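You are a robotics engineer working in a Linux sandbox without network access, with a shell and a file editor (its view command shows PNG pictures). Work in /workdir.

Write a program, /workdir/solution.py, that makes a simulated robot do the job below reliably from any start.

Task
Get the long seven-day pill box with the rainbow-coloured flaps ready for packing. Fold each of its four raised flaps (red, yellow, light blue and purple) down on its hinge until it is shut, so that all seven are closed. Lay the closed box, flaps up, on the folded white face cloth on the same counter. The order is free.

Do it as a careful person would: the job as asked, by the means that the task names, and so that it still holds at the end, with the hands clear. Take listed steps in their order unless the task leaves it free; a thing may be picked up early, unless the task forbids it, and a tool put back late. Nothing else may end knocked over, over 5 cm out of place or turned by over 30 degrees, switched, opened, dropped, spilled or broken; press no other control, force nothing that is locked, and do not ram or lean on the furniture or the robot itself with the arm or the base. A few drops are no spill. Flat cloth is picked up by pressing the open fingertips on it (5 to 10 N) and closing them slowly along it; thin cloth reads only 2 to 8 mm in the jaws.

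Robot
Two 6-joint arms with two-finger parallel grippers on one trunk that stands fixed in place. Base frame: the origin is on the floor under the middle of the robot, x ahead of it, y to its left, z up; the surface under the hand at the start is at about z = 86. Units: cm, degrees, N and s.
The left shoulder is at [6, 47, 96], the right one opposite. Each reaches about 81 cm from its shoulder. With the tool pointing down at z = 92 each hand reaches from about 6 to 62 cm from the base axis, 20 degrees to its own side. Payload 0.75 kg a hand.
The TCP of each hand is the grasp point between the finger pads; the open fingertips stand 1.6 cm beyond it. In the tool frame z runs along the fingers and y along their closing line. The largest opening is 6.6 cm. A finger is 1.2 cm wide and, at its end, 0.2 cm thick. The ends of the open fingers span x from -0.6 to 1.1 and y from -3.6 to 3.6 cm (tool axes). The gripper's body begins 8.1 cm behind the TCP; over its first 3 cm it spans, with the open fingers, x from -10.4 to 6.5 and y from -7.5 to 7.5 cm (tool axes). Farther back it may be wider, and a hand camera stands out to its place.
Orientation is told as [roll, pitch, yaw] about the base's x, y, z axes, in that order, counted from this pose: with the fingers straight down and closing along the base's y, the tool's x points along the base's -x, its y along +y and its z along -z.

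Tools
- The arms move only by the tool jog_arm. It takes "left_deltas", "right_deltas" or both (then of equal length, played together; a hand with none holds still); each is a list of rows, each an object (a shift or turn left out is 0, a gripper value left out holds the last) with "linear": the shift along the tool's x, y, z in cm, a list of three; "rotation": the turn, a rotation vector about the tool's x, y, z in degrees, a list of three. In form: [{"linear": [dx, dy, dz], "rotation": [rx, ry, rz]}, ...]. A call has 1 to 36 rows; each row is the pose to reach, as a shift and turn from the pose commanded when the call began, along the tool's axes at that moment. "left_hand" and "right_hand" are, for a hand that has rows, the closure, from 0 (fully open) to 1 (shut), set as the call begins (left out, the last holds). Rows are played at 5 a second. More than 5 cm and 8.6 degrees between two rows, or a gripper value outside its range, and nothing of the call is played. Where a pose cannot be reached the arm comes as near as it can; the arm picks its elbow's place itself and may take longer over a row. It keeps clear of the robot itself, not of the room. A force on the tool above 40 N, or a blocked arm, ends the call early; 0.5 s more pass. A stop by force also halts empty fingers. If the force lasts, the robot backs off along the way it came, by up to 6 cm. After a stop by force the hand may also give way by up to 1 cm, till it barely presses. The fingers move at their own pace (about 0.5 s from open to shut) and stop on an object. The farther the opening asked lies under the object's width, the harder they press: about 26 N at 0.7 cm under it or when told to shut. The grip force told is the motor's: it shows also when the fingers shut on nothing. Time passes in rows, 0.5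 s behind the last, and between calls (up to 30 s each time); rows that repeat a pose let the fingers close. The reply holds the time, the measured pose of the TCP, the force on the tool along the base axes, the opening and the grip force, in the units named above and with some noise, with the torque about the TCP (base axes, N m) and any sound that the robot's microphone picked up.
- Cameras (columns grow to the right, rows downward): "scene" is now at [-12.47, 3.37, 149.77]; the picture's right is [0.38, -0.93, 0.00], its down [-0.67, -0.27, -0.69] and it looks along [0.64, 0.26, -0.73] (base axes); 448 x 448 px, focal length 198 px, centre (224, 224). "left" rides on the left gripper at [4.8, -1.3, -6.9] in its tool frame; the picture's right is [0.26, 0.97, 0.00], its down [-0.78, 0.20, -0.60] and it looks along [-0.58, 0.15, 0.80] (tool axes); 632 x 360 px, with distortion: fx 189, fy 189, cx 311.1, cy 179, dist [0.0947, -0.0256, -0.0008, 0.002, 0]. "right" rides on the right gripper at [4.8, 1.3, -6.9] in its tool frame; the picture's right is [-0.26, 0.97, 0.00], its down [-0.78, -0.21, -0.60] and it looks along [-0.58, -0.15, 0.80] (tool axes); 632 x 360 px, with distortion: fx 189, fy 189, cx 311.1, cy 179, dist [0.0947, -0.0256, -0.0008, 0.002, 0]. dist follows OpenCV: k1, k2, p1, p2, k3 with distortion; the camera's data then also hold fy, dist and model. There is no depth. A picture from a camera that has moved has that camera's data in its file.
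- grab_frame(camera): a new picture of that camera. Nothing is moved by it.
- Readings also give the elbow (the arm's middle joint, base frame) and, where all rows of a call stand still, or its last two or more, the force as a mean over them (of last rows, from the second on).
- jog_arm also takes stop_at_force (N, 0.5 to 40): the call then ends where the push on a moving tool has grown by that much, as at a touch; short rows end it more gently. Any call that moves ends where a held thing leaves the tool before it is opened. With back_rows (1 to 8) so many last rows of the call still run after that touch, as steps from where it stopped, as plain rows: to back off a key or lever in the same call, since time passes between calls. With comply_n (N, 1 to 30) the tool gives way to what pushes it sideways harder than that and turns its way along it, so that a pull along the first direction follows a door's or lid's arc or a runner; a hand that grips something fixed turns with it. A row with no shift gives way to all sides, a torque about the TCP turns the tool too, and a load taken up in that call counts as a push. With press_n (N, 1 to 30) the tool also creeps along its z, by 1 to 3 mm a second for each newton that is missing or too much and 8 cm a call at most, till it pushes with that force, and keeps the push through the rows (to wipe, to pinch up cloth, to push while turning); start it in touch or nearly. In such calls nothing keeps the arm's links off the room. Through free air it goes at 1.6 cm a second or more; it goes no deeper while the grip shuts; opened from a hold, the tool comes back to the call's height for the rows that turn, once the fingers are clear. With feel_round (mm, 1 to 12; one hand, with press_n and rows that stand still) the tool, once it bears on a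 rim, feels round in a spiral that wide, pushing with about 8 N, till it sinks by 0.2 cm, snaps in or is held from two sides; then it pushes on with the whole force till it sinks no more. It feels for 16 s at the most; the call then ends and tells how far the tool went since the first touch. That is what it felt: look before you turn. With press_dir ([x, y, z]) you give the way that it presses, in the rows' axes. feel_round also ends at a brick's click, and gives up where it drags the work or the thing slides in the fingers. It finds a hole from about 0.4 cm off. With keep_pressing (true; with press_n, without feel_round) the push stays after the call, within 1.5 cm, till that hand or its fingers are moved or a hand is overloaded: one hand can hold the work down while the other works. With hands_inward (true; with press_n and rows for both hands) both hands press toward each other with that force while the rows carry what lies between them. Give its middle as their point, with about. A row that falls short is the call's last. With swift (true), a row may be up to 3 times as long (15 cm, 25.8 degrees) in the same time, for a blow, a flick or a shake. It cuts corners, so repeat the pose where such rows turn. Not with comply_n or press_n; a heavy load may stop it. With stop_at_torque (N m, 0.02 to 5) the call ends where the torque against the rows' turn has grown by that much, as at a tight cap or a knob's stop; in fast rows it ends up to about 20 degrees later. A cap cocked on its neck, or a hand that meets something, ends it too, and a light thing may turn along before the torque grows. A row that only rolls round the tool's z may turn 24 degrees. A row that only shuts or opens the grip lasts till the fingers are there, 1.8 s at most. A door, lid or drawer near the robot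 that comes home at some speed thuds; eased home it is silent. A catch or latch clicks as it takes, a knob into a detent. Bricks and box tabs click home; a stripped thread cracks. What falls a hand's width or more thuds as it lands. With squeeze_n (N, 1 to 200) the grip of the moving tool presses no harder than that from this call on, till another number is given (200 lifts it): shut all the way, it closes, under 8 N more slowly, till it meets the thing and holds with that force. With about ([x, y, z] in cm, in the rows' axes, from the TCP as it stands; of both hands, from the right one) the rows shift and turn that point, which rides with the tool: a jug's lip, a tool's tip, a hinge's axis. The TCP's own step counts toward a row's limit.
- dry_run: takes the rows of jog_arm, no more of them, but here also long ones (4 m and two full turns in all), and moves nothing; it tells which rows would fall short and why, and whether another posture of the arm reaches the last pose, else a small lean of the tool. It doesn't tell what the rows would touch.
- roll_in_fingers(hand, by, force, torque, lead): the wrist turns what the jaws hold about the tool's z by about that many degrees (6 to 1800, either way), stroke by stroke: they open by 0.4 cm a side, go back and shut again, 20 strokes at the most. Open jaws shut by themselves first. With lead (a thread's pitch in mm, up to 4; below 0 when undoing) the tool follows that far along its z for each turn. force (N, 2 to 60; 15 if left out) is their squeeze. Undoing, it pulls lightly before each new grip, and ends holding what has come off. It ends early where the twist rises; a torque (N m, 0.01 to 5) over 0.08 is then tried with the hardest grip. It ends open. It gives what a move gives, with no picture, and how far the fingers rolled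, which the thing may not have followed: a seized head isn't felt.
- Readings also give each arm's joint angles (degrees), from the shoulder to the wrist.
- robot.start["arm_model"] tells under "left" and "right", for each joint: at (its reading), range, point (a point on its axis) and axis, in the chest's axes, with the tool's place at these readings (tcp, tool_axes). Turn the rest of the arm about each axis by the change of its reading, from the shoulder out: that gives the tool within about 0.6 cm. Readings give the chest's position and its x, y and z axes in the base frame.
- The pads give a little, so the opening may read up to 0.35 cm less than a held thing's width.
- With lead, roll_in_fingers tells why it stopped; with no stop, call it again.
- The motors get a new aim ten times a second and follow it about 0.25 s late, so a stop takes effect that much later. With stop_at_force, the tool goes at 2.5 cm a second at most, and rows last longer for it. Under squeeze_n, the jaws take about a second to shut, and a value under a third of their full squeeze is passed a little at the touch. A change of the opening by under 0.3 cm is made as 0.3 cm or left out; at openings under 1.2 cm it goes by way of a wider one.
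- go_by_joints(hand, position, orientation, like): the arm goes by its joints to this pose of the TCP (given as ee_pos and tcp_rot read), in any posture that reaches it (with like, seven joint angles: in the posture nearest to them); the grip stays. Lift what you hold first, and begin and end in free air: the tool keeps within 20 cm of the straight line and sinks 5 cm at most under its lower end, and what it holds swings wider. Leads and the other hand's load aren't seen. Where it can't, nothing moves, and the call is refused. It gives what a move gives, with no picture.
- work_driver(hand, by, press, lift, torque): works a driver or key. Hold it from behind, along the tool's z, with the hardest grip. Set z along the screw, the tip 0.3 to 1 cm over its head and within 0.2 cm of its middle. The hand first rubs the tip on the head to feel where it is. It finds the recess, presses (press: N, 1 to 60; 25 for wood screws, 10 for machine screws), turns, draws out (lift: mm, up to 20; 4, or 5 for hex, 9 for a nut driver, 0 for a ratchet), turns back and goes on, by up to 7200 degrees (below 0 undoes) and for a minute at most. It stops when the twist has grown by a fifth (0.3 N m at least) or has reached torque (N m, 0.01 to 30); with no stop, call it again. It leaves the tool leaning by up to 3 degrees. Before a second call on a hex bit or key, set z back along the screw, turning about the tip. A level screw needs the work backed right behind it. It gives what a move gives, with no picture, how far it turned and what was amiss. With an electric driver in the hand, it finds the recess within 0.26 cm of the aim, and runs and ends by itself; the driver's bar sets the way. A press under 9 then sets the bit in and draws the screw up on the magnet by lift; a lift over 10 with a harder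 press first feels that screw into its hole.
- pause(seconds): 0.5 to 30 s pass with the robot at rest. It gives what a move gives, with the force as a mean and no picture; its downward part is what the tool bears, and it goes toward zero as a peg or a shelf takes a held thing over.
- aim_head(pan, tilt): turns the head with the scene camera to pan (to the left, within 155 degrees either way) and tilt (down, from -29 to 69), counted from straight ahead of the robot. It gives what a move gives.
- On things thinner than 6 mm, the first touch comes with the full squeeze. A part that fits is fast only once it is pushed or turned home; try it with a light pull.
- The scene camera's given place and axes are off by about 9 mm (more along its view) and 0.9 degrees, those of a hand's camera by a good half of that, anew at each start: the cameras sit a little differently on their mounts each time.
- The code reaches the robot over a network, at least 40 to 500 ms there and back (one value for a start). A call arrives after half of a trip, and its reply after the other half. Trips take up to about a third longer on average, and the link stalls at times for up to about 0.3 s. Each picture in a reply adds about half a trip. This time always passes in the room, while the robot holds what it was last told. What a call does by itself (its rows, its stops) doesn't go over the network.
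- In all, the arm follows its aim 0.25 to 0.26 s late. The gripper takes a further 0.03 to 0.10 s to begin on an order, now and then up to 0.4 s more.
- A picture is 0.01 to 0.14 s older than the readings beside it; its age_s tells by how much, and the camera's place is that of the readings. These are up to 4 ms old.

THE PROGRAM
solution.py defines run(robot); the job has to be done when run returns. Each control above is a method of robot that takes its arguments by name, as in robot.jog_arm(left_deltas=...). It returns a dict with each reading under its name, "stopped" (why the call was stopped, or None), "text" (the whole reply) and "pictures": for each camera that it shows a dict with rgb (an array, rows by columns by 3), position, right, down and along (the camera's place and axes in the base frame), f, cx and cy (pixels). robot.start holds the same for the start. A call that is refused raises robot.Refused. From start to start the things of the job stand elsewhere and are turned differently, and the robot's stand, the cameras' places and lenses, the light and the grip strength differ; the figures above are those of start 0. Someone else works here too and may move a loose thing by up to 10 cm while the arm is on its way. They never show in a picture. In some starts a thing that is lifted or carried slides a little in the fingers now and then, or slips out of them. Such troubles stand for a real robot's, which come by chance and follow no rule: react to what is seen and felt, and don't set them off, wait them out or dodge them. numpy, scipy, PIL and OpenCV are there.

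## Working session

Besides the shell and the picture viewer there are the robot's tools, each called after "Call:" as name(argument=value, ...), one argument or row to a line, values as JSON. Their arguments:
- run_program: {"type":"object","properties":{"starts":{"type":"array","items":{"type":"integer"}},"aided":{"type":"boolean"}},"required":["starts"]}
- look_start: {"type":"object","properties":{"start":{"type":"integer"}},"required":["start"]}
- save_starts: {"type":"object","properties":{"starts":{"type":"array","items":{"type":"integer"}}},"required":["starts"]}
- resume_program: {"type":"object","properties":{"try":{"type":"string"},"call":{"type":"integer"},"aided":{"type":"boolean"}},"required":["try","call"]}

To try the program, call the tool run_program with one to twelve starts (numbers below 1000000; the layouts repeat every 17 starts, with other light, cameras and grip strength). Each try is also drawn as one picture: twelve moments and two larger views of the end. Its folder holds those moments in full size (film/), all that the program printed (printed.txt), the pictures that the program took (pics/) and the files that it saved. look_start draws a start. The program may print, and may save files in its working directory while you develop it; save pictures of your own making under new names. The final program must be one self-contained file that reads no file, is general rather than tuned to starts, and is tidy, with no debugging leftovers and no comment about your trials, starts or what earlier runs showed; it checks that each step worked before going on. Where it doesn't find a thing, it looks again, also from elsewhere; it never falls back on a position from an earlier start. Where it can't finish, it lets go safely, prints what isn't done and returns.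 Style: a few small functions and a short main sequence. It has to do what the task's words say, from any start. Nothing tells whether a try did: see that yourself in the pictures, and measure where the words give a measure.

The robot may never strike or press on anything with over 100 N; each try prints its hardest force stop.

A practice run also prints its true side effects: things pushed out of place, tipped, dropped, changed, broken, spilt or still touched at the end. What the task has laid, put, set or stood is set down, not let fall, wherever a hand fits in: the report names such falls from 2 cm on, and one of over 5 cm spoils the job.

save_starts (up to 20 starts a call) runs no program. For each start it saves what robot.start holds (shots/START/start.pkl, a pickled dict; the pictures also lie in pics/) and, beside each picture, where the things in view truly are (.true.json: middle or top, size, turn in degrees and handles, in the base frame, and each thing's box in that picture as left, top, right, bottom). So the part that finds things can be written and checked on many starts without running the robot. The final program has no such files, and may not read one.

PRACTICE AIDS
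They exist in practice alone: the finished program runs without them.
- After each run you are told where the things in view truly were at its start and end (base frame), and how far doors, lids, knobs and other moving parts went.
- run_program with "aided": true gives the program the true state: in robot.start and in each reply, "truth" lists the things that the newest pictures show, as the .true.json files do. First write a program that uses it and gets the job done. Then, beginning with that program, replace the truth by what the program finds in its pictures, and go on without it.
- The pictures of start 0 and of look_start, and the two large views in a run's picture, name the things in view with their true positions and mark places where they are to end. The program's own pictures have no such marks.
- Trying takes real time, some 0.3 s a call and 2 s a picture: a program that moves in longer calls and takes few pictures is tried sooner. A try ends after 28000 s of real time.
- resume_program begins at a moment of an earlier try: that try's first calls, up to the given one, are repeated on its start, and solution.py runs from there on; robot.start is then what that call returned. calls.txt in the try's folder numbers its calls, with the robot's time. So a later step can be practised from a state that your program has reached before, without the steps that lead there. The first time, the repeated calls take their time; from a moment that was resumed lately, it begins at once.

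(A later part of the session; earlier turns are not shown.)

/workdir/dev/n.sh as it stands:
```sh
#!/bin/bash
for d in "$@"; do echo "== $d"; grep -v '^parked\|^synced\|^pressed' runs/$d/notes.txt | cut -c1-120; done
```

Call:
run_program(
  starts=[105,109,103,106,107,110,113,115],
)

```text
start 105: the program ran to its end; ended at 211 s after 91 calls; force stops 0; side effects: none; picture: runs/009_start105/film.png
truly, at the start (base frame, cm): Monday lid of the pill box middle [47.8, -17.3, 90.5], turned to 100.0 degrees (shut 0.0, open 125.0); Wednesday lid of the pill box middle [42.6, -16.5, 90.5], turned to 100.0 degrees (shut 0.0, open 125.0); Friday lid of the pill box middle [37.5, -15.6, 90.5], turned to 100.0 degrees (shut 0.0, open 125.0); Sunday lid of the pill box middle [32.4, -14.7, 90.5], turned to 100.0 degrees (shut 0.0, open 125.0); pill box middle [40.5, -13.5, 87.1], turned 170.0 degrees; face cloth middle [40.0, 23.6, 86.6], its own corners [[27.8, 29.7, 86.3], [27.9, 29.3, 86.9], [52.0, 29.0, 86.9], [51.9, 29.5, 86.3]], 52% lying open; electric toothbrush button middle [50.6, -30.5, 97.6], slid to -0.0 (shut 0.0, open 0.3); Saturday lid of the pill box middle [35.4, -12.5, 88.4], turned to -0.0 degrees (shut 0.0, open 125.0); Thursday lid of the pill box middle [40.5, -13.4, 88.4], turned to -0.0 degrees (shut 0.0, open 125.0); vitamin tablet middle [38.2, -33.5, 86.8], turned -90.0 degrees; electric toothbrush middle [52.0, -30.5, 96.7], turned -90.0 degrees; vitamin tablet middle [40.3, -34.7, 86.8], turned -90.0 degrees; tablet dish middle [39.0, -34.7, 86.8], turned -90.0 degrees; Tuesday lid of the pill box middle [45.6, -14.3, 88.4], turned to -0.0 degrees (shut 0.0, open 125.0); vitamin tablet middle [38.2, -35.9,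 86.8], turned -90.0 degrees; kettle switch middle [57.3, 7.8, 89.8], turned to 0.0 degrees (shut 0.0, open 14.0)
truly, at the end (base frame, cm): Monday lid of the pill box middle [46.3, 24.1, 89.4], turned to -0.0 degrees (shut 0.0, open 125.0); Wednesday lid of the pill box middle [41.1, 23.8, 89.4], turned to -0.0 degrees (shut 0.0, open 125.0); Friday lid of the pill box middle [35.9, 23.6, 89.4], turned to -0.0 degrees (shut 0.0, open 125.0); Sunday lid of the pill box middle [30.7, 23.4, 89.5], turned to -0.0 degrees (shut 0.0, open 125.0); pill box middle [38.5, 23.6, 88.1], turned -177.0 degrees; face cloth middle [40.1, 23.6, 86.5], its own corners [[27.8, 29.5, 86.3], [27.9, 29.1, 86.9], [52.0, 29.0, 86.9], [51.9, 29.5, 86.3]], 51% lying open; Saturday lid of the pill box middle [33.3, 23.5, 89.4], turned to -0.0 degrees (shut 0.0, open 125.0); vitamin tablet middle [38.2, -35.9, 86.8], turned -90.0 degrees; vitamin tablet middle [38.2, -33.5, 86.8], turned -90.0 degrees; tablet dish middle [39.0, -34.7, 86.8], turned -90.0 degrees; vitamin tablet middle [40.3, -34.7, 86.8], turned -90.0 degrees; Thursday lid of the pill box middle [38.5, 23.7, 89.4], turned to -0.0 degrees (shut 0.0, open 125.0); Tuesday lid of the pill box middle [43.7, 24.0, 89.4], turned to -0.0 degrees (shut 0.0, open 125.0); hot towel cabinet door middle [49.7, 42.9, 105.9], turned to 0.0 degrees (shut 0.0, open 110.0); electric toothbrush button middle [50.6, -30.5, 97.6], slid to -0.0 (shut 0.0, open 0.3); face cleansing brush button middle [51.0, -43.5, 89.3], slid to -0.0 (shut 0.0, open 0.3)
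truly, parts that move: Monday lid of the pill box turns from 0 (shut) to 125 (open) degrees: 100 at the start, -0 to 100 on the way, -0 at the end; Wednesday lid of the pill box turns from 0 (shut) to 125 (open) degrees: 100 at the start, -0 to 100 on the way, -0 at the end; Friday lid of the pill box turns from 0 (shut) to 125 (open) degrees: 100 at the start, -0 to 100 on the way, -0 at the end; Sunday lid of the pill box turns from 0 (shut) to 125 (open) degrees: 100 at the start, -0 to 100 on the way, -0 at the end; electric toothbrush button slides from 0 (shut) to 3 (open) mm: -0 at the start, -0 to -0 on the way, -0 at the end; Saturday lid of the pill box turns from 0 (shut) to 125 (open) degrees: -0 at the start, -0 to -0 on the way, -0 at the end; Thursday lid of the pill box turns from 0 (shut) to 125 (open) degrees: -0 at the start, -0 to -0 on the way, -0 at the end; Tuesday lid of the pill box turns from 0 (shut) to 125 (open) degrees: -0 at the start, -0 to -0 on the way, -0 at the end
Looking again, as the box is not where the head saw it.
All seven flaps are shut and the box lies on the cloth.

start 109: the program ran to its end; ended at 244 s after 98 calls; force stops 0; side effects: none; picture: runs/009_start109/film.png
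truly, at the start (base frame, cm): Monday lid of the pill box middle [23.0, -30.2, 90.5], turned to 100.0 degrees (shut 0.0, open 125.0); Wednesday lid of the pill box middle [28.2, -29.5, 90.5], turned to 100.0 degrees (shut 0.0, open 125.0); Friday lid of the pill box middle [33.3, -28.8, 90.5], turned to 100.0 degrees (shut 0.0, open 125.0); Sunday lid of the pill box middle [38.5, -28.2, 90.5], turned to 100.0 degrees (shut 0.0, open 125.0); pill box middle [31.1, -31.7, 87.1], turned 7.0 degrees; face cloth middle [35.0, 18.6, 86.6], its own corners [[22.9, 24.7, 86.3], [23.0, 24.2, 86.9], [47.0, 24.0, 86.9], [46.9, 24.4, 86.3]], 52% lying open; electric toothbrush middle [47.0, -35.5, 96.7], turned -90.0 degrees; hot towel cabinet door middle [44.7, 37.9, 105.9], turned to 0.0 degrees (shut 0.0, open 110.0); face cleansing brush button middle [46.0, -48.5, 89.3], slid to -0.0 (shut 0.0, open 0.3); vitamin tablet middle [35.3, -44.1, 86.8], turned -90.0 degrees; vitamin tablet middle [33.2, -42.9, 86.8], turned -90.0 degrees; tablet dish middle [34.0, -44.1, 86.8], turned -90.0 degrees; vitamin tablet middle [33.2, -45.3, 86.8], turned -90.0 degrees; Saturday lid of the pill box middle [36.3, -31.1, 88.4], turned to -0.0 degrees (shut 0.0, open 125.0); face brush head middle [46.0, -55.5, 89.9], turned to 0.0 degrees (shut 0.0, open 360.0); face cleansing brush middle [46.0, -51.5, 87.5], turned -90.0 degrees
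truly, at the end (base frame, cm): Monday lid of the pill box middle [25.4, 19.1, 89.5], turned to -0.0 degrees (shut 0.0, open 125.0); Wednesday lid of the pill box middle [30.6, 19.3, 89.4], turned to -0.0 degrees (shut 0.0, open 125.0); Friday lid of the pill box middle [35.8, 19.6, 89.4], turned to -0.0 degrees (shut 0.0, open 125.0); Sunday lid of the pill box middle [41.0, 19.8, 89.4], turned to -0.0 degrees (shut 0.0, open 125.0); pill box middle [33.2, 19.6, 88.1], turned 3.0 degrees; face cloth middle [35.2, 18.4, 86.5], its own corners [[23.0, 24.5, 86.3], [23.1, 24.0, 86.9], [47.1, 23.8, 86.9], [47.1, 24.3, 86.3]], 52% lying open; vitamin tablet middle [33.2, -42.9, 86.8], turned -90.0 degrees; vitamin tablet middle [33.2, -45.3, 86.8], turned -90.0 degrees; tablet dish middle [34.0, -44.1, 86.8], turned -90.0 degrees; vitamin tablet middle [35.3, -44.1, 86.8], turned -90.0 degrees; Tuesday lid of the pill box middle [28.0, 19.2, 89.5], turned to -0.0 degrees (shut 0.0, open 125.0); hot towel cabinet door middle [44.7, 37.9, 105.9], turned to 0.0 degrees (shut 0.0, open 110.0); electric toothbrush button middle [45.6, -35.5, 97.6], slid to -0.0 (shut 0.0, open 0.3); Thursday lid of the pill box middle [33.2, 19.5, 89.4], turned to -0.0 degrees (shut 0.0, open 125.0); electric toothbrush middle [47.0, -35.5, 96.7], turned -90.0 degrees; Saturday lid of the pill box middle [38.4, 19.7, 89.4], turned to -0.0 degrees (shut 0.0, open 125.0)
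truly, parts that move: Monday lid of the pill box turns from 0 (shut) to 125 (open) degrees: 100 at the start, -0 to 100 on the way, -0 at the end; Wednesday lid of the pill box turns from 0 (shut) to 125 (open) degrees: 100 at the start, -0 to 100 on the way, -0 at the end; Friday lid of the pill box turns from 0 (shut) to 125 (open) degrees: 100 at the start, -0 to 100 on the way, -0 at the end; Sunday lid of the pill box turns from 0 (shut) to 125 (open) degrees: 100 at the start, -0 to 100 on the way, -0 at the end; hot towel cabinet door turns from 0 (shut) to 110 (open) degrees: 0 at the start, 0 to 0 on the way, 0 at the end; face cleansing brush button slides from 0 (shut) to 3 (open) mm: -0 at the start, -0 to -0 on the way, -0 at the end; Saturday lid of the pill box turns from 0 (shut) to 125 (open) degrees: -0 at the start, -0 to -0 on the way, -0 at the end; face brush head turns from 0 (shut) to 360 (open) degrees: 0 at the start, 0 to 0 on the way, 0 at the end
Looking again, as the box is not where the head saw it.
Looking again, as the box is not where the head saw it.
All seven flaps are shut and the box lies on the cloth.

start 103: the program ran to its end; ended at 173 s after 89 calls; force stops 0; side effects: none; picture: runs/009_start103/film.png
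truly, at the start (base frame, cm): Wednesday lid of the pill box middle [45.4, 4.5, 90.5], turned to 100.0 degrees (shut 0.0, open 125.0); Friday lid of the pill box middle [40.4, 3.2, 90.5], turned to 100.0 degrees (shut 0.0, open 125.0); Sunday lid of the pill box middle [35.4, 1.9, 90.5], turned to 100.0 degrees (shut 0.0, open 125.0); pill box middle [42.3, 6.3, 87.1], turned -166.0 degrees; face cloth middle [35.0, 18.6, 86.6], its own corners [[22.8, 24.7, 86.3], [22.9, 24.3, 86.9], [47.0, 24.0, 86.9], [46.9, 24.5, 86.3]], 52% lying open; vitamin tablet middle [33.2, -16.6, 86.8], turned -90.0 degrees; vitamin tablet middle [35.3, -17.8, 86.8], turned -90.0 degrees; tablet dish middle [34.0, -17.8, 86.8], turned -90.0 degrees; vitamin tablet middle [33.2, -19.0, 86.8], turned -90.0 degrees; Saturday lid of the pill box middle [37.2, 5.1, 88.4], turned to -0.0 degrees (shut 0.0, open 125.0); hot towel cabinet door middle [44.7, 37.9, 105.9], turned to 0.0 degrees (shut 0.0, open 110.0); Thursday lid of the pill box middle [42.3, 6.4, 88.4], turned to -0.0 degrees (shut 0.0, open 125.0); hot towel cabinet switch middle [44.8, 23.0, 89.4], turned to -7.0 degrees (shut -7.0, open 7.0); kettle switch middle [52.3, 2.8, 89.8], turned to 0.0 degrees (shut 0.0, open 14.0); Tuesday lid of the pill box middle [47.3, 7.7, 88.4], turned to -0.0 degrees (shut 0.0, open 125.0); aroma diffuser power button middle [56.5, -12.5, 88.0], slid to -0.0 (shut 0.0, open 0.3)
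truly, at the end (base frame, cm): Monday lid of the pill box middle [41.7, 18.7, 89.4], turned to -0.0 degrees (shut 0.0, open 125.0); Wednesday lid of the pill box middle [36.5, 18.8, 89.4], turned to -0.0 degrees (shut 0.0, open 125.0); Friday lid of the pill box middle [31.3, 18.8, 89.4], turned to -0.0 degrees (shut 0.0, open 125.0); Sunday lid of the pill box middle [26.1, 18.8, 89.4], turned to -0.0 degrees (shut 0.0, open 125.0); pill box middle [33.9, 18.7, 88.1], turned 180.0 degrees; face cloth middle [35.4, 18.2, 86.5], its own corners [[23.3, 24.4, 86.3], [23.4, 24.0, 86.9], [47.4, 23.5, 86.9], [47.4, 23.9, 86.3]], 53% lying open; hot towel cabinet door middle [44.7, 37.9, 105.9], turned to 0.0 degrees (shut 0.0, open 110.0); Saturday lid of the pill box middle [28.7, 18.8, 89.4], turned to -0.0 degrees (shut 0.0, open 125.0); electric toothbrush button middle [45.6, -35.5, 97.6], slid to -0.0 (shut 0.0, open 0.3); Thursday lid of the pill box middle [33.9, 18.8, 89.4], turned to -0.0 degrees (shut 0.0, open 125.0); vitamin tablet middle [33.2, -19.0, 86.8], turned -90.0 degrees; electric toothbrush middle [47.0, -35.5, 96.7], turned -90.0 degrees; tablet dish middle [34.0, -17.8, 86.8], turned -90.0 degrees; vitamin tablet middle [33.2, -16.6, 86.8], turned -90.0 degrees; vitamin tablet middle [35.3, -17.8, 86.8], turned -90.0 degrees; Tuesday lid of the pill box middle [39.1, 18.7, 89.4], turned to -0.0 degrees (shut 0.0, open 125.0)
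truly, parts that move: Wednesday lid of the pill box turns from 0 (shut) to 125 (open) degrees: 100 at the start, -0 to 100 on the way, -0 at the end; Friday lid of the pill box turns from 0 (shut) to 125 (open) degrees: 100 at the start, -0 to 100 on the way, -0 at the end; Sunday lid of the pill box turns from 0 (shut) to 125 (open) degrees: 100 at the start, -0 to 100 on the way, -0 at the end; Saturday lid of the pill box turns from 0 (shut) to 125 (open) degrees: -0 at the start, -0 to 0.2 on the way, -0 at the end; hot towel cabinet door turns from 0 (shut) to 110 (open) degrees: 0 at the start, 0 to 0 on the way, 0 at the end; Thursday lid of the pill box turns from 0 (shut) to 125 (open) degrees: -0 at the start, -0 to -0 on the way, -0 at the end; hot towel cabinet switch turns from -7 (shut) to 7 (open) degrees: -7 at the start, -7 to -7 on the way, -7 at the end; kettle switch turns from 0 (shut) to 14 (open) degrees: 0 at the start, 0 to 0 on the way, 0 at the end
All seven flaps are shut and the box lies on the cloth.

start 106: the program ran to its end; ended at 164 s after 84 calls; force stops 0; side effects: none; picture: runs/009_start106/film.png
truly, at the start (base frame, cm): Monday lid of the pill box middle [43.3, -0.7, 90.5], turned to 100.0 degrees (shut 0.0, open 125.0); Wednesday lid of the pill box middle [41.5, -5.6, 90.5], turned to 100.0 degrees (shut 0.0, open 125.0); Friday lid of the pill box middle [39.7, -10.4, 90.5], turned to 100.0 degrees (shut 0.0, open 125.0); Sunday lid of the pill box middle [37.9, -15.3, 90.5], turned to 100.0 degrees (shut 0.0, open 125.0); pill box middle [38.2, -7.1, 87.1], turned -111.0 degrees; face cloth middle [35.0, 18.6, 86.6], its own corners [[22.9, 24.7, 86.3], [23.0, 24.2, 86.9], [47.0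, 24.0, 86.9], [46.9, 24.4, 86.3]], 52% lying open; Tuesday lid of the pill box middle [39.9, -2.2, 88.4], turned to -0.0 degrees (shut 0.0, open 125.0); Thursday lid of the pill box middle [38.1, -7.1, 88.4], turned to -0.0 degrees (shut 0.0, open 125.0); Saturday lid of the pill box middle [36.3, -11.9, 88.4], turned to -0.0 degrees (shut 0.0, open 125.0); electric toothbrush button middle [45.6, -35.5, 97.6], slid to -0.0 (shut 0.0, open 0.3); electric toothbrush middle [47.0, -35.5, 96.7], turned -90.0 degrees; kettle switch middle [52.3, 2.7, 89.8], turned to 0.0 degrees (shut 0.0, open 14.0); vitamin tablet middle [45.9, -24.3, 86.8], turned -90.0 degrees; vitamin tablet middle [45.9, -26.7, 86.8], turned -90.0 degrees; hot towel cabinet switch middle [44.8, 23.0, 89.4], turned to -7.0 degrees (shut -7.0, open 7.0); tablet dish middle [46.7, -25.5, 86.8], turned -90.0 degrees
truly, at the end (base frame, cm): Monday lid of the pill box middle [25.8, 18.6, 89.5], turned to -0.0 degrees (shut 0.0, open 125.0); Wednesday lid of the pill box middle [31.0, 18.7, 89.4], turned to -0.0 degrees (shut 0.0, open 125.0); Friday lid of the pill box middle [36.2, 18.9, 89.4], turned to -0.0 degrees (shut 0.0, open 125.0); Sunday lid of the pill box middle [41.4, 19.1, 89.4], turned to -0.0 degrees (shut 0.0, open 125.0); pill box middle [33.6, 18.9, 88.1], turned 2.0 degrees; face cloth middle [35.9, 18.3, 86.5], its own corners [[23.7, 24.4, 86.3], [23.8, 24.0, 86.9], [47.8, 23.7, 86.9], [47.8, 24.1, 86.3]], 53% lying open; hot towel cabinet door middle [44.7, 37.9, 105.9], turned to 0.0 degrees (shut 0.0, open 110.0); Tuesday lid of the pill box middle [28.4, 18.6, 89.5], turned to -0.0 degrees (shut 0.0, open 125.0); electric toothbrush button middle [45.6, -35.5, 97.6], slid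 to -0.0 (shut 0.0, open 0.3); Thursday lid of the pill box middle [33.6, 18.8, 89.4], turned to -0.0 degrees (shut 0.0, open 125.0); electric toothbrush middle [47.0, -35.5, 96.7], turned -90.0 degrees; Saturday lid of the pill box middle [38.8, 19.0, 89.4], turned to -0.0 degrees (shut 0.0, open 125.0); face cleansing brush button middle [46.0, -48.5, 89.3], slid to -0.0 (shut 0.0, open 0.3); vitamin tablet middle [45.9, -26.7, 86.8], turned -90.0 degrees; vitamin tablet middle [45.9, -24.3, 86.8], turned -90.0 degrees; face cleansing brush middle [46.0, -51.5, 87.5], turned -90.0 degrees
truly, parts that move: Monday lid of the pill box turns from 0 (shut) to 125 (open) degrees: 100 at the start, -0 to 100 on the way, -0 at the end; Wednesday lid of the pill box turns from 0 (shut) to 125 (open) degrees: 100 at the start, -0 to 100 on the way, -0 at the end; Friday lid of the pill box turns from 0 (shut) to 125 (open) degrees: 100 at the start, -0 to 100 on the way, -0 at the end; Sunday lid of the pill box turns from 0 (shut) to 125 (open) degrees: 100 at the start, -0 to 100 on the way, -0 at the end; Tuesday lid of the pill box turns from 0 (shut) to 125 (open) degrees: -0 at the start, -0 to -0 on the way, -0 at the end; Thursday lid of the pill box turns from 0 (shut) to 125 (open) degrees: -0 at the start, -0 to -0 on the way, -0 at the end; Saturday lid of the pill box turns from 0 (shut) to 125 (open) degrees: -0 at the start, -0 to -0 on the way, -0 at the end; electric toothbrush button slides from 0 (shut) to 3 (open) mm: -0 at the start, -0 to -0 on the way, -0 at the end
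All seven flaps are shut and the box lies on the cloth.

start 107: the program ran to its end; ended at 166 s after 84 calls; force stops 0; side effects: none; picture: runs/009_start107/film.png
truly, at the start (base frame, cm): Monday lid of the pill box middle [28.9, 0.6, 90.5], turned to 100.0 degrees (shut 0.0, open 125.0); Wednesday lid of the pill box middle [33.1, -2.5, 90.5], turned to 100.0 degrees (shut 0.0, open 125.0); Friday lid of the pill box middle [37.3, -5.6, 90.5], turned to 100.0 degrees (shut 0.0, open 125.0); Sunday lid of the pill box middle [41.5, -8.7, 90.5], turned to 100.0 degrees (shut 0.0, open 125.0); pill box middle [33.7, -6.1, 87.1], turned -36.0 degrees; face cloth middle [35.0, 18.6, 86.6], its own corners [[22.9, 24.7, 86.3], [23.0, 24.2, 86.9], [47.0, 24.0, 86.9], [46.9, 24.4, 86.3]], 52% lying open; Saturday lid of the pill box middle [37.8, -9.3, 88.4], turned to -0.0 degrees (shut 0.0, open 125.0); electric toothbrush button middle [45.6, -35.5, 97.6], slid to -0.0 (shut 0.0, open 0.3); Thursday lid of the pill box middle [33.6, -6.2, 88.4], turned to -0.0 degrees (shut 0.0, open 125.0); hot towel cabinet switch middle [44.8, 23.0, 89.4], turned to -7.0 degrees (shut -7.0, open 7.0); electric toothbrush middle [47.0, -35.5, 96.7], turned -90.0 degrees; Tuesday lid of the pill box middle [29.5, -3.1, 88.4], turned to -0.0 degrees (shut 0.0, open 125.0); vitamin tablet middle [33.2, -35.8, 86.8], turned -90.0 degrees; vitamin tablet middle [35.3, -37.0, 86.8], turned -90.0 degrees; tablet dish middle [34.0, -37.0, 86.8], turned -90.0 degrees; vitamin tablet middle [33.2, -38.2, 86.8], turned -90.0 degrees
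truly, at the end (base frame, cm): Monday lid of the pill box middle [25.2, 18.5, 89.5], turned to -0.0 degrees (shut 0.0, open 125.0); Wednesday lid of the pill box middle [30.3, 18.9, 89.4], turned to -0.0 degrees (shut 0.0, open 125.0); Friday lid of the pill box middle [35.5, 19.2, 89.4], turned to -0.0 degrees (shut 0.0, open 125.0); Sunday lid of the pill box middle [40.7, 19.6, 89.4], turned to -0.0 degrees (shut 0.0, open 125.0); pill box middle [32.9, 19.2, 88.1], turned 4.0 degrees; face cloth middle [35.1, 18.5, 86.5], its own corners [[22.9, 24.4, 86.3], [23.0, 24.0, 86.9], [47.0, 24.0, 86.9], [47.0, 24.5, 86.3]], 52% lying open; vitamin tablet middle [33.2, -38.2, 86.8], turned -90.0 degrees; vitamin tablet middle [33.2, -35.8, 86.8], turned -90.0 degrees; tablet dish middle [34.0, -37.0, 86.8], turned -90.0 degrees; vitamin tablet middle [35.3, -37.0, 86.8], turned -90.0 degrees; hot towel cabinet door middle [44.7, 37.9, 105.9], turned to -0.0 degrees (shut 0.0, open 110.0); Tuesday lid of the pill box middle [27.8, 18.7, 89.5], turned to -0.0 degrees (shut 0.0, open 125.0); electric toothbrush button middle [45.6, -35.5, 97.6], slid to -0.0 (shut 0.0, open 0.3); Thursday lid of the pill box middle [32.9, 19.1, 89.4], turned to -0.0 degrees (shut 0.0, open 125.0); electric toothbrush middle [47.0, -35.5, 96.7], turned -90.0 degrees; Saturday lid of the pill box middle [38.1, 19.4, 89.4], turned to -0.0 degrees (shut 0.0, open 125.0)
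truly, parts that move: Monday lid of the pill box turns from 0 (shut) to 125 (open) degrees: 100 at the start, -0 to 100 on the way, -0 at the end; Wednesday lid of the pill box turns from 0 (shut) to 125 (open) degrees: 100 at the start, -0 to 100 on the way, -0 at the end; Friday lid of the pill box turns from 0 (shut) to 125 (open) degrees: 100 at the start, -0 to 100 on the way, -0 at the end; Sunday lid of the pill box turns from 0 (shut) to 125 (open) degrees: 100 at the start, -0 to 100 on the way, -0 at the end; Saturday lid of the pill box turns from 0 (shut) to 125 (open) degrees: -0 at the start, -0 to -0 on the way, -0 at the end; electric toothbrush button slides from 0 (shut) to 3 (open) mm: -0 at the start, -0 to -0 on the way, -0 at the end; Thursday lid of the pill box turns from 0 (shut) to 125 (open) degrees: -0 at the start, -0 to -0 on the way, -0 at the end; hot towel cabinet switch turns from -7 (shut) to 7 (open) degrees: -7 at the start, -7 to -7 on the way, -7 at the end
All seven flaps are shut and the box lies on the cloth.

start 110: the program ran to its end; ended at 934 s after 436 calls; force stops 2, the hardest at 46 N; side effects: none; picture: runs/009_start110/film.png
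truly, at the start (base frame, cm): Monday lid of the pill box middle [50.5, 5.4, 90.5], turned to 100.0 degrees (shut 0.0, open 125.0); Wednesday lid of the pill box middle [45.7, 3.4, 90.5], turned to 100.0 degrees (shut 0.0, open 125.0); Friday lid of the pill box middle [40.9, 1.5, 90.5], turned to 100.0 degrees (shut 0.0, open 125.0); Sunday lid of the pill box middle [36.1, -0.5, 90.5], turned to 100.0 degrees (shut 0.0, open 125.0); pill box middle [42.3, 4.8, 87.1], turned -158.0 degrees; face cloth middle [35.0, 23.6, 86.6], its own corners [[22.8, 29.7, 86.3], [22.9, 29.3, 86.9], [47.0, 29.0, 86.9], [46.9, 29.5, 86.3]], 52% lying open; Saturday lid of the pill box middle [37.5, 2.9, 88.4], turned to -0.0 degrees (shut 0.0, open 125.0); Thursday lid of the pill box middle [42.3, 4.9, 88.4], turned to -0.0 degrees (shut 0.0, open 125.0); hot towel cabinet switch middle [44.8, 28.0, 89.4], turned to -7.0 degrees (shut -7.0, open 7.0); Tuesday lid of the pill box middle [47.1, 6.9, 88.4], turned to -0.0 degrees (shut 0.0, open 125.0); kettle switch middle [52.3, 7.8, 89.8], turned to 0.0 degrees (shut 0.0, open 14.0); vitamin tablet middle [39.9, -19.3, 86.8], turned -90.0 degrees; hot towel cabinet door middle [44.7, 42.9, 105.9], turned to 0.0 degrees (shut 0.0, open 110.0); tablet dish middle [40.7, -20.5, 86.8], turned -90.0 degrees; vitamin tablet middle [39.9, -21.7, 86.8], turned -90.0 degrees; kettle lid middle [62.1, 13.0, 107.5], turned to -0.0 degrees (shut 0.0, open 82.0)
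truly, at the end (base frame, cm): Monday lid of the pill box middle [43.3, 21.9, 89.4], turned to -0.0 degrees (shut 0.0, open 125.0); Wednesday lid of the pill box middle [38.1, 22.1, 89.4], turned to -0.0 degrees (shut 0.0, open 125.0); Friday lid of the pill box middle [32.9, 22.2, 89.4], turned to -0.0 degrees (shut 0.0, open 125.0); Sunday lid of the pill box middle [27.8, 22.3, 89.5], turned to -0.0 degrees (shut 0.0, open 125.0); pill box middle [35.5, 22.0, 88.1], turned 179.0 degrees; face cloth middle [37.7, 22.3, 86.6], its own corners [[25.1, 27.2, 86.3], [25.3, 26.7, 87.0], [49.2, 28.8, 86.9], [49.1, 29.2, 86.3]], 52% lying open; Saturday lid of the pill box middle [30.3, 22.3, 89.5], turned to -0.0 degrees (shut 0.0, open 125.0); hot towel cabinet door middle [44.7, 42.9, 105.9], turned to 0.0 degrees (shut 0.0, open 110.0); Thursday lid of the pill box middle [35.5, 22.1, 89.4], turned to -0.0 degrees (shut 0.0, open 125.0); electric toothbrush button middle [45.6, -30.5, 97.6], slid to -0.0 (shut 0.0, open 0.3); electric toothbrush middle [47.0, -30.5, 96.7], turned -90.0 degrees; face cleansing brush button middle [46.0, -43.5, 89.3], slid to -0.0 (shut 0.0, open 0.3); Tuesday lid of the pill box middle [40.7, 22.0, 89.4], turned to -0.0 degrees (shut 0.0, open 125.0); hot towel cabinet switch middle [44.8, 28.0, 89.4], turned to -7.0 degrees (shut -7.0, open 7.0); face cleansing brush middle [46.0, -46.5, 87.5], turned -90.0 degrees; face brush head middle [46.0, -50.5, 89.9], turned to 0.0 degrees (shut 0.0, open 360.0)
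truly, parts that move: Monday lid of the pill box turns from 0 (shut) to 125 (open) degrees: 100 at the start, -0 to 100.7 on the way, -0 at the end; Wednesday lid of the pill box turns from 0 (shut) to 125 (open) degrees: 100 at the start, -0 to 100 on the way, -0 at the end; Friday lid of the pill box turns from 0 (shut) to 125 (open) degrees: 100 at the start, -0 to 100 on the way, -0 at the end; Sunday lid of the pill box turns from 0 (shut) to 125 (open) degrees: 100 at the start, -0 to 100 on the way, -0 at the end; Saturday lid of the pill box turns from 0 (shut) to 125 (open) degrees: -0 at the start, -0 to 1.2 on the way, -0 at the end; Thursday lid of the pill box turns from 0 (shut) to 125 (open) degrees: -0 at the start, -0 to -0 on the way, -0 at the end; hot towel cabinet switch turns from -7 (shut) to 7 (open) degrees: -7 at the start, -7 to -7 on the way, -7 at the end; Tuesday lid of the pill box turns from 0 (shut) to 125 (open) degrees: -0 at the start, -0 to -0 on the way, -0 at the end
   STOP 102 stopped in row 1 (left hand): the force on the tool passed its limit at 46 N (the readings are from after the stop); the commanded pose is now the measured one
Looking again, as the left arm did not get there (stopped in row 1 (left hand): the force on the tool passed its limit at 46 N (the readings are from after the stop); the commanded pose is now the measured one).
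Looking again, as the right arm did not get there (it fell short).
   STOP 293 stopped in row 1 (left hand): the force on the tool passed its limit at 46 N (the readings are from after the stop); the commanded pose is now the measured one
Looking again, as the left arm did not get there (stopped in row 1 (left hand): the force on the tool passed its limit at 46 N (the readings are from after the stop); the commanded pose is now the measured one).
Not done: shutting the flaps and laying the box on the cloth.

start 113: the program ran to its end; ended at 190 s after 84 calls; force stops 0; side effects: none; picture: runs/009_start113/film.png
truly, at the start (base frame, cm): Sunday lid of the pill box middle [36.0, 3.9, 90.5], turned to 100.0 degrees (shut 0.0, open 125.0); pill box middle [43.7, 6.7, 87.1], turned -178.0 degrees; face cloth middle [40.0, 23.6, 86.6], its own corners [[27.9, 29.6, 86.3], [28.0, 29.2, 86.9], [52.0, 29.0, 86.9], [51.9, 29.4, 86.3]], 52% lying open; rechargeable battery cell middle [52.1, -73.3, 86.7], turned -90.0 degrees; face brush head middle [51.0, -50.5, 89.9], turned to -0.0 degrees (shut 0.0, open 360.0); Saturday lid of the pill box middle [38.5, 6.6, 88.4], turned to -0.0 degrees (shut 0.0, open 125.0); face cleansing brush middle [51.0, -46.5, 87.5], turned -90.0 degrees; hot towel cabinet door middle [49.7, 42.9, 105.9], turned to 0.0 degrees (shut 0.0, open 110.0); face cleansing brush button middle [51.0, -43.5, 89.3], slid to -0.0 (shut 0.0, open 0.3); Thursday lid of the pill box middle [43.7, 6.8, 88.4], turned to -0.0 degrees (shut 0.0, open 125.0); hot towel cabinet switch middle [49.8, 28.0, 89.4], turned to -7.0 degrees (shut -7.0, open 7.0); battery nail fan button middle [68.0, -73.5, 97.0], slid to -0.0 (shut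 0.0, open 0.3); Tuesday lid of the pill box middle [48.9, 7.0, 88.4], turned to -0.0 degrees (shut 0.0, open 125.0); nail fan rotor middle [69.0, -73.5, 94.0], turned to 0.0 degrees (shut 0.0, open 360.0); mixing bowl middle [43.0, -96.5, 89.0], turned -90.0 degrees; rechargeable battery cell middle [72.6, -69.2, 97.4], turned -90.0 degrees
truly, at the end (base frame, cm): Monday lid of the pill box middle [46.3, 23.9, 89.4], turned to -0.0 degrees (shut 0.0, open 125.0); Wednesday lid of the pill box middle [41.1, 23.7, 89.4], turned to -0.0 degrees (shut 0.0, open 125.0); Friday lid of the pill box middle [35.9, 23.5, 89.4], turned to -0.0 degrees (shut 0.0, open 125.0); Sunday lid of the pill box middle [30.7, 23.3, 89.5], turned to -0.0 degrees (shut 0.0, open 125.0); pill box middle [38.5, 23.5, 88.1], turned -178.0 degrees; face cloth middle [41.1, 23.3, 86.5], its own corners [[28.9, 29.4, 86.3], [29.0, 28.9, 86.9], [53.0, 28.7, 86.9], [53.0, 29.2, 86.3]], 53% lying open; Saturday lid of the pill box middle [33.3, 23.4, 89.5], turned to -0.0 degrees (shut 0.0, open 125.0); Thursday lid of the pill box middle [38.5, 23.6, 89.4], turned to -0.0 degrees (shut 0.0, open 125.0); hot towel cabinet door middle [49.7, 42.9, 105.9], turned to 0.0 degrees (shut 0.0, open 110.0); Tuesday lid of the pill box middle [43.7, 23.8, 89.4], turned to -0.0 degrees (shut 0.0, open 125.0); electric toothbrush button middle [50.6, -30.5, 97.6], slid to -0.0 (shut 0.0, open 0.3); electric toothbrush middle [52.0, -30.5, 96.7], turned -90.0 degrees; vitamin tablet middle [38.2, -13.4, 86.8], turned -90.0 degrees; face cleansing brush button middle [51.0, -43.5, 89.3], slid to -0.0 (shut 0.0, open 0.3); face cleansing brush middle [51.0, -46.5, 87.5], turned -90.0 degrees; tablet dish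 middle [39.0, -12.2, 86.8], turned -90.0 degrees
truly, parts that move: Sunday lid of the pill box turns from 0 (shut) to 125 (open) degrees: 100 at the start, -0 to 100 on the way, -0 at the end; face brush head turns from 0 (shut) to 360 (open) degrees: -0 at the start, -0 to -0 on the way, -0 at the end; Saturday lid of the pill box turns from 0 (shut) to 125 (open) degrees: -0 at the start, -0 to 0.2 on the way, -0 at the end; hot towel cabinet door turns from 0 (shut) to 110 (open) degrees: 0 at the start, 0 to 0 on the way, 0 at the end; face cleansing brush button slides from 0 (shut) to 3 (open) mm: -0 at the start, -0 to -0 on the way, -0 at the end; Thursday lid of the pill box turns from 0 (shut) to 125 (open) degrees: -0 at the start, -0 to -0 on the way, -0 at the end; hot towel cabinet switch turns from -7 (shut) to 7 (open) degrees: -7 at the start, -7 to -7 on the way, -7 at the end; battery nail fan button slides from 0 (shut) to 3 (open) mm: -0 at the start, -0 to -0 on the way, -0 at the end
All seven flaps are shut and the box lies on the cloth.

start 115: the program ran to its end; ended at 166 s after 84 calls; force stops 0; side effects: none; picture: runs/009_start115/film.png
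truly, at the start (base frame, cm): Monday lid of the pill box middle [42.0, -2.2, 90.5], turned to 100.0 degrees (shut 0.0, open 125.0); Wednesday lid of the pill box middle [38.7, -6.2, 90.5], turned to 100.0 degrees (shut 0.0, open 125.0); Friday lid of the pill box middle [35.4, -10.2, 90.5], turned to 100.0 degrees (shut 0.0, open 125.0); Sunday lid of the pill box middle [32.1, -14.2, 90.5], turned to 100.0 degrees (shut 0.0, open 125.0); pill box middle [35.1, -6.6, 87.1], turned -130.0 degrees; face cloth middle [40.0, 23.6, 86.6], its own corners [[27.9, 29.6, 86.3], [28.0, 29.2, 86.9], [52.0, 29.0, 86.9], [51.9, 29.4, 86.3]], 52% lying open; Tuesday lid of the pill box middle [38.3, -2.5, 88.4], turned to -0.0 degrees (shut 0.0, open 125.0); Thursday lid of the pill box middle [35.0, -6.5, 88.4], turned to -0.0 degrees (shut 0.0, open 125.0); hot towel cabinet switch middle [49.8, 28.0, 89.4], turned to -7.0 degrees (shut -7.0, open 7.0); Saturday lid of the pill box middle [31.7, -10.6, 88.4], turned to -0.0 degrees (shut 0.0, open 125.0); electric toothbrush button middle [50.6, -30.5, 97.6], slid to -0.0 (shut 0.0, open 0.3); kettle switch middle [57.3, 7.7, 89.8], turned to 0.0 degrees (shut 0.0, open 14.0); vitamin tablet middle [38.2, -32.7, 86.8], turned -90.0 degrees; vitamin tablet middle [38.2, -35.1, 86.8], turned -90.0 degrees; tablet dish middle [39.0, -33.9, 86.8], turned -90.0 degrees; vitamin tablet middle [40.3, -33.9, 86.8], turned -90.0 degrees
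truly, at the end (base frame, cm): Monday lid of the pill box middle [46.9, 23.4, 89.4], turned to -0.0 degrees (shut 0.0, open 125.0); Wednesday lid of the pill box middle [41.7, 23.6, 89.4], turned to -0.0 degrees (shut 0.0, open 125.0); Friday lid of the pill box middle [36.5, 23.8, 89.4], turned to -0.0 degrees (shut 0.0, open 125.0); Sunday lid of the pill box middle [31.3, 24.0, 89.5], turned to -0.0 degrees (shut 0.0, open 125.0); pill box middle [39.1, 23.6, 88.1], turned 178.0 degrees; face cloth middle [40.9, 23.3, 86.5], its own corners [[28.7, 29.3, 86.3], [28.8, 28.9, 87.0], [52.8, 28.7, 86.9], [52.7, 29.2, 86.3]], 53% lying open; Saturday lid of the pill box middle [33.9, 23.9, 89.5], turned to -0.0 degrees (shut 0.0, open 125.0); vitamin tablet middle [38.2, -35.1, 86.8], turned -90.0 degrees; vitamin tablet middle [38.2, -32.7, 86.8], turned -90.0 degrees; tablet dish middle [39.0, -33.9, 86.8], turned -90.0 degrees; vitamin tablet middle [40.3, -33.9, 86.8], turned -90.0 degrees; Thursday lid of the pill box middle [39.1, 23.7, 89.4], turned to -0.0 degrees (shut 0.0, open 125.0); hot towel cabinet door middle [49.7, 42.9, 105.9], turned to 0.0 degrees (shut 0.0, open 110.0); Tuesday lid of the pill box middle [44.3, 23.5, 89.4], turned to -0.0 degrees (shut 0.0, open 125.0); electric toothbrush button middle [50.6, -30.5, 97.6], slid to -0.0 (shut 0.0, open 0.3); hot towel cabinet switch middle [49.8, 28.0, 89.4], turned to -7.0 degrees (shut -7.0, open 7.0)
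truly, parts that move: Monday lid of the pill box turns from 0 (shut) to 125 (open) degrees: 100 at the start, -0 to 100 on the way, -0 at the end; Wednesday lid of the pill box turns from 0 (shut) to 125 (open) degrees: 100 at the start, -0 to 100 on the way, -0 at the end; Friday lid of the pill box turns from 0 (shut) to 125 (open) degrees: 100 at the start, -0 to 100 on the way, -0 at the end; Sunday lid of the pill box turns from 0 (shut) to 125 (open) degrees: 100 at the start, -0 to 100 on the way, -0 at the end; Tuesday lid of the pill box turns from 0 (shut) to 125 (open) degrees: -0 at the start, -0 to -0 on the way, -0 at the end; Thursday lid of the pill box turns from 0 (shut) to 125 (open) degrees: -0 at the start, -0 to -0 on the way, -0 at the end; hot towel cabinet switch turns from -7 (shut) to 7 (open) degrees: -7 at the start, -7 to -7 on the way, -7 at the end; Saturday lid of the pill box turns from 0 (shut) to 125 (open) degrees: -0 at the start, -0 to -0 on the way, -0 at the end
All seven flaps are shut and the box lies on the cloth.
```

```bash
cd /workdir && dev/n.sh 009_start110 | head -120
```

```text
== 009_start110
survey (41.0,5.5,86.0|-159) (33.5,24.0,87.0|-1) 4.1 2.2 [0. 0. 0.]
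plan left G(-159,20,2.6) G(-180,20,2.6) (33.0,0.0,86.0|0)
inspect (41.5,4.0,86.3|-155) [ nan   0. 100.   0. 100.   0. 100.] [ 74 408] 3.8 [-5.4 -2.9]
inspect (41.5,3.8,86.2|-155) [ nan  nan 100.   0.  98.   0.  98.] [405 405] 2.8 [-3.4 -2. ]
gripped 0.3 4.2 11.8
carried [ 0.   0.4 -2.7 -3.1 -0.9 -0.8] 4.2
set [-0.1 -0.  -0.  -0.4 -0.2 -0.3] 4.2 [-10.   21.3   9.1]
survey (33.5,-1.0,86.0|-182) (34.0,22.5,87.0|-1) 3.3 2.2 [ 0.5 -1.5  0. ]
inspect (34.4,-0.8,86.1|-185) [102.   2. 102.   0.  82.   0.  nan] [344 344] 3.6 [2.5 2.5]
inspect (34.4,-1.4,85.8|-186) [ nan  nan 102.   0.  84.  12.  94.] [239 237] 2.5 [2.2 2.9]
inspect (34.5,-1.1,86.1|-184) [ nan   0. 102.   2.  84.   0.   0.] [348 348] 3.5 [1.1 3. ]
inspect (34.5,-0.9,86.2|-182) [104.   2. 102.   0.   0.   0.   0.] [409 410] 4.0 [1.4 2.6]
inspect (34.5,-1.0,86.3|-178) [102.   2.   0.   2.   0.   0.   0.] [424 424] 4.2 [2.3 2.6]
inspect (34.4,-1.4,86.2|-178) [2. 2. 0. 0. 0. 0. 0.] [463 463] 4.3 [2.9 3. ]
survey (34.5,-1.5,86.0|-173) (35.0,22.5,87.0|-1) 4.2 2.1 [ 1.4 -1.3  0. ]
plan left G(-173,20,2.6) G(-181,20,2.6) (34.0,22.5,87.0|-1)
inspect (33.5,-2.2,86.4|-171) [nan  0.  0.  6.  4.  2.  0.] [396 396] 3.8 [-2.9 -1.3]
inspect (33.5,-2.2,86.3|-171) [nan nan  6.  0.  2.  0.  2.] [340 340] 2.8 [-2.5  1.1]
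gripped 0.3 4.3 12.1
carried [-0.2  0.  -0.8 -1.5 -0.8 -0.4] 4.3
set [-0.   0.1 -0.3 -0.2 -0.2 -0.1] 4.2 [-8.6 10.3  3.7]
inspect (32.9,21.6,87.4|-180) [ 0.  0.  0.  0. 14.  4.  0.] [509 509] 4.2 [-4.8 -0.6]
inspect (32.8,21.6,87.3|-180) [ 0.  0.  0.  0. 18.  2.  0.] [501 501] 4.2 [-4.1 -0.7]
survey (33.0,21.0,87.0|-181) (34.5,21.0,87.0|2) 4.0 2.0 [ 0.4 -2.   0. ]
plan left G(-181,20,2.6) G(-180,20,2.6) (34.0,0.0,86.0|0)
inspect (33.1,21.7,87.5|-179) [nan  2.  0.  0. 12.  0.  0.] [461 461] 3.6 [-4.  -1.3]
inspect (33.1,21.8,87.4|-179) [nan nan  4.  0.  2.  0.  0.] [482 482] 3.0 [-6.3 -0.1]
gripped 0.2 4.5 12.4
carried [-0.   0.5 -0.7 -0.7 -0.2 -0.1] 4.5
set [ 0.  -0.2  0.   0.9  0.3 -0.1] 4.5 [-7.4  7.4 16.6]
SETBACK the left arm did not get there (stopped in row 1 (left hand): the force on the tool passed its limit at 46 N (th
survey (34.0,1.0,86.0|-183) (34.5,22.5,87.0|1) 4.2 2.1 [ 0.5 -1.3  0. ]
inspect (35.1,0.8,86.2|-189) [0. 0. 4. 0. 0. 0. 0.] [470 470] 4.2 [2.9 2.5]
inspect (35.0,0.2,86.1|-189) [nan nan  0.  0.  0.  2.  0.] [368 368] 3.3 [2.8 2.9]
inspect (35.1,0.4,86.0|-187) [ 0.  0.  0.  2. 10.  0.  0.] [418 418] 4.1 [2.8 2.5]
inspect (35.1,0.7,86.1|-185) [2. 2. 4. 0. 0. 0. 0.] [424 424] 4.3 [2.1 2.8]
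inspect (35.2,0.8,86.2|-181) [0. 0. 0. 2. 0. 0. 0.] [397 397] 4.3 [2.5 3.1]
SETBACK the right arm did not get there (it fell short)
survey (35.0,0.0,86.0|-176) (35.5,22.0,87.0|-1) 4.2 2.1 [ 1.6 -1.5  0. ]
inspect (35.2,0.3,86.2|-181) [0. 2. 4. 0. 0. 0. 0.] [468 468] 4.3 [3.3 2.7]
inspect (35.2,-0.3,86.0|-181) [nan nan  2.  0.  2.  6.  0.] [306 306] 2.9 [2.1 3.1]
inspect (35.2,-0.2,86.1|-179) [0. 0. 0. 2. 4. 0. 0.] [416 416] 4.2 [2.6 2.8]
inspect (35.1,-0.3,86.2|-178) [0. 2. 2. 0. 0. 0. 0.] [449 449] 4.2 [2.9 2.9]
inspect (35.1,-0.3,86.3|-175) [2. 2. 0. 2. 0. 0. 0.] [429 429] 4.3 [2.7 2.6]
inspect (35.0,-0.7,86.2|-175) [0. 2. 4. 0. 0. 0. 0.] [513 513] 4.2 [2.7 3. ]
survey (35.0,-0.5,86.0|-169) (35.5,22.5,87.0|1) 4.1 2.1 [ 1.8 -1.2  0. ]
plan left G(-169,20,2.6) G(-179,20,2.6) (34.5,22.5,87.0|1)
inspect (34.2,-1.5,86.3|-168) [nan  0.  0.  4.  4.  4.  0.] [408 408] 3.7 [-3.5 -1.3]
inspect (34.1,-1.4,86.2|-168) [nan nan  6.  0.  0.  0.  2.] [345 344] 2.8 [-2.6  0.4]
gripped 0.2 4.3 12.4
carried [-0.2  0.1 -1.1 -1.9 -1.1 -0.3] 4.3
set [-0.2  0.1 -0.2 -0.1 -0.3 -0.1] 4.3 [-4.2  2.4  6.5]
inspect (33.4,21.4,87.3|-179) [ 0.  0.  0.  0. 12.  4.  0.] [516 516] 4.3 [-4.6 -0.8]
inspect (33.4,21.3,87.2|-179) [ 0.  0.  0.  0. 14.  2.  0.] [495 495] 4.3 [-3.9 -0.5]
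survey (33.5,21.0,87.0|-181) (35.5,21.0,87.0|2) 4.0 2.0 [ 0.9 -2.2  0. ]
plan left G(-181,20,2.6) G(-180,20,2.6) (34.0,0.0,86.0|0)
inspect (33.6,21.5,87.4|-178) [nan  2.  0.  0.  6.  4.  0.] [469 469] 3.5 [-3.3 -1.6]
inspect (33.6,21.6,87.3|-178) [nan nan  4.  0.  2.  0.  0.] [481 481] 3.0 [-6.1 -0.1]
gripped 0.1 4.5 12.8
carried [-0.1  0.4 -0.9 -0.9 -0.6  0.1] 4.5
set [-0.1 -0.3  0.1  0.7  0.2 -0.2] 4.5 [-9.5  8.  17.4]
survey (34.5,0.0,86.0|-184) (35.0,21.5,87.0|2) 4.2 2.1 [ 1.  -1.8  0. ]
inspect (35.1,0.7,86.1|-189) [0. 2. 2. 0. 0. 0. 0.] [413 413] 4.2 [2.1 2.9]
inspect (34.9,-0.0,86.0|-189) [nan nan  0.  0.  0.  4.  0.] [328 328] 3.2 [2.4 2.9]
inspect (35.0,0.1,86.0|-187) [ 0.  0.  0.  2. 10.  0.  0.] [412 412] 4.2 [2.7 2.7]
inspect (35.1,0.4,86.1|-185) [0. 2. 8. 0. 0. 0. 0.] [418 418] 4.3 [2.4 2.6]
inspect (35.1,0.3,86.3|-181) [2. 0. 0. 2. 0. 0. 0.] [410 410] 4.3 [2.7 2.7]
inspect (34.8,-0.4,86.1|-182) [2. 0. 4. 0. 2. 0. 0.] [461 461] 4.3 [2.9 2.9]
survey (35.0,0.0,86.0|-175) (36.0,22.5,87.0|2) 4.2 2.1 [ 1.6 -1.1  0. ]
plan left G(-175,20,2.6) G(-178,20,2.6) (35.0,22.5,87.0|2)
inspect (33.9,-1.1,86.4|-174) [nan  0.  0.  4.  6.  4.  0.] [290 395] 3.9 [-3.3 -1. ]
inspect (33.8,-1.0,86.4|-175) [nan nan  2.  0.  2.  0.  0.] [315 315] 2.9 [-3.4 -0.6]
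gripped 0.3 4.4 12.8
carried [-0.1  0.2 -1.1 -1.8 -1.  -0.4] 4.4
set [-0.2  0.1 -0.1 -0.2 -0.2 -0.1] 4.4 [-3.5  3.3 10.5]
inspect (33.7,21.4,87.3|-181) [ 0.  0.  0.  0. 14.  2.  0.] [520 520] 4.1 [-4.9 -0.5]
inspect (33.5,21.3,87.3|-181) [ 0.  0.  0.  0. 22.  2.  0.] [496 496] 4.1 [-4.2 -0.8]
survey (33.5,20.5,87.0|-181) (35.5,21.0,87.0|2) 4.0 2.1 [ 0.5 -2.2  0. ]
plan left G(-181,20,2.6) G(-180,20,2.6) (34.0,0.0,86.0|0)
inspect (33.8,21.4,87.4|-180) [nan  2.  0.  0. 10.  0.  0.] [460 460] 3.5 [-3.8 -1.2]
inspect (33.9,21.5,87.4|-180) [nan nan  4.  0.  2.  0.  0.] [491 491] 2.9 [-6. -0.]
gripped 0.2 4.5 11.9
carried [ 0.   0.5 -0.8 -0.9 -0.4 -0.4] 4.5
set [-0.2 -0.2  0.3  1.3  0.6  0. ] 4.5 [-4.7 -5.1 24.9]
SETBACK the left arm did not get there (stopped in row 1 (left hand): the force on the tool passed its limit at 46 N (th
survey (34.5,1.0,86.0|-185) (36.0,22.0,87.0|-1) 4.3 2.1 [ 0.8 -1.3  0. ]
inspect (35.2,1.2,86.1|-189) [0. 2. 4. 0. 0. 2. 0.] [440 440] 4.3 [1.9 2.8]
inspect (35.1,0.3,86.1|-189) [nan nan  2.  0.  0.  2.  0.] [315 315] 2.9 [3.8 3.5]
inspect (35.1,0.7,86.0|-187) [ 0.  0.  0.  2. 10.  0.  0.] [434 434] 4.2 [2.8 2.5]
inspect (35.2,0.9,86.1|-185) [0. 2. 4. 0. 0. 0. 0.] [449 449] 4.3 [2.6 2.4]
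inspect (35.1,1.0,86.3|-185) [4. 0. 0. 2. 0. 0. 0.] [407 407] 4.3 [3.1 2.6]
inspect (34.9,0.5,86.1|-185) [0. 2. 8. 0. 0. 0. 0.] [454 454] 4.3 [2.  3.1]
survey (35.0,0.5,86.0|-180) (36.5,22.5,87.0|1) 4.2 2.1 [ 1.6 -1.1  0. ]
plan left G(-180,20,2.6) G(-179,20,2.6) (35.5,22.5,87.0|1)
inspect (33.9,-0.3,86.4|-178) [nan  0.  0.  6.  6.  4.  0.] [398 398] 3.8 [-2.9 -1.8]
inspect (33.9,-0.2,86.4|-179) [nan nan  2.  0.  4.  0.  0.] [326 326] 2.9 [-3.5 -0. ]
gripped 0.2 4.3 12.3
carried [-0.2  0.  -1.1 -1.7 -1.1 -0.2] 4.3
set [-0.1  0.1 -0.1 -0.2  0.   0.2] 4.3 [-5.   3.   8.8]
inspect (34.2,21.6,87.4|-178) [ 0.  0.  0.  0. 14.  2.  0.] [516 516] 4.2 [-4.1 -0.6]
inspect (34.1,21.5,87.2|-178) [ 0.  0.  0.  0. 18.  2.  0.] [488 486] 4.1 [-3.7 -0.5]
survey (34.0,21.5,87.0|-180) (36.0,21.0,87.0|2) 4.0 1.9 [ 0.4 -1.9  0. ]
plan left G(-180,20,2.6) G(-180,20,2.6) (34.0,0.0,86.0|0)
inspect (34.3,21.7,87.4|-177) [nan  2.  0.  0. 14.  0.  0.] [462 462] 3.5 [-3.4 -1.4]
inspect (34.3,21.8,87.3|-178) [nan nan  4.  0.  2.  0.  0.] [487 487] 2.8 [-5.2 -0. ]
gripped 0.1 4.4 11.9
carried [-0.1  0.4 -0.7 -0.8 -0.4  0.1] 4.3
set [-0.  -0.2 -0.   1.1  0.4  0.2] 4.4 [ -0.9 -10.1  18.7]
survey (34.5,0.0,86.0|-184) (36.0,21.5,87.0|2) 4.2 2.2 [ 0.8 -1.7  0. ]
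inspect (35.4,0.5,86.1|-188) [0. 2. 4. 0. 0. 0. 0.] [438 438] 4.4 [2.4 2.9]
inspect (35.3,-0.2,86.0|-189) [nan nan  0.  0.  0.  4.  0.] [350 350] 3.2 [2.7 2.9]
inspect (35.5,0.0,86.0|-187) [ 0.  0.  0.  2. 10.  0.  0.] [421 421] 4.2 [2.6 2.6]
inspect (35.5,0.3,86.1|-185) [0. 2. 8. 0. 0. 0. 0.] [430 430] 4.3 [2.5 2.7]
inspect (35.6,0.3,86.2|-182) [0. 2. 0. 2. 0. 0. 0.] [404 404] 4.3 [2.2 2.9]
inspect (35.3,-0.5,86.1|-183) [2. 2. 4. 0. 2. 0. 0.] [462 462] 4.3 [2.7 2.9]
survey (35.5,-0.5,86.0|-176) (37.0,22.0,87.0|2) 4.3 2.2 [ 1.7 -1.2  0. ]
plan left G(-176,20,2.6) G(-178,20,2.6) (36.0,22.0,87.0|2)
inspect (34.3,-1.2,86.4|-175) [nan  0.  0.  8.  6.  4.  0.] [414 414] 3.9 [-2.8 -1.5]
inspect (34.2,-1.1,86.4|-175) [nan nan  2.  0.  0.  0.  0.] [315 315] 2.8 [-4.2 -2.1]
```

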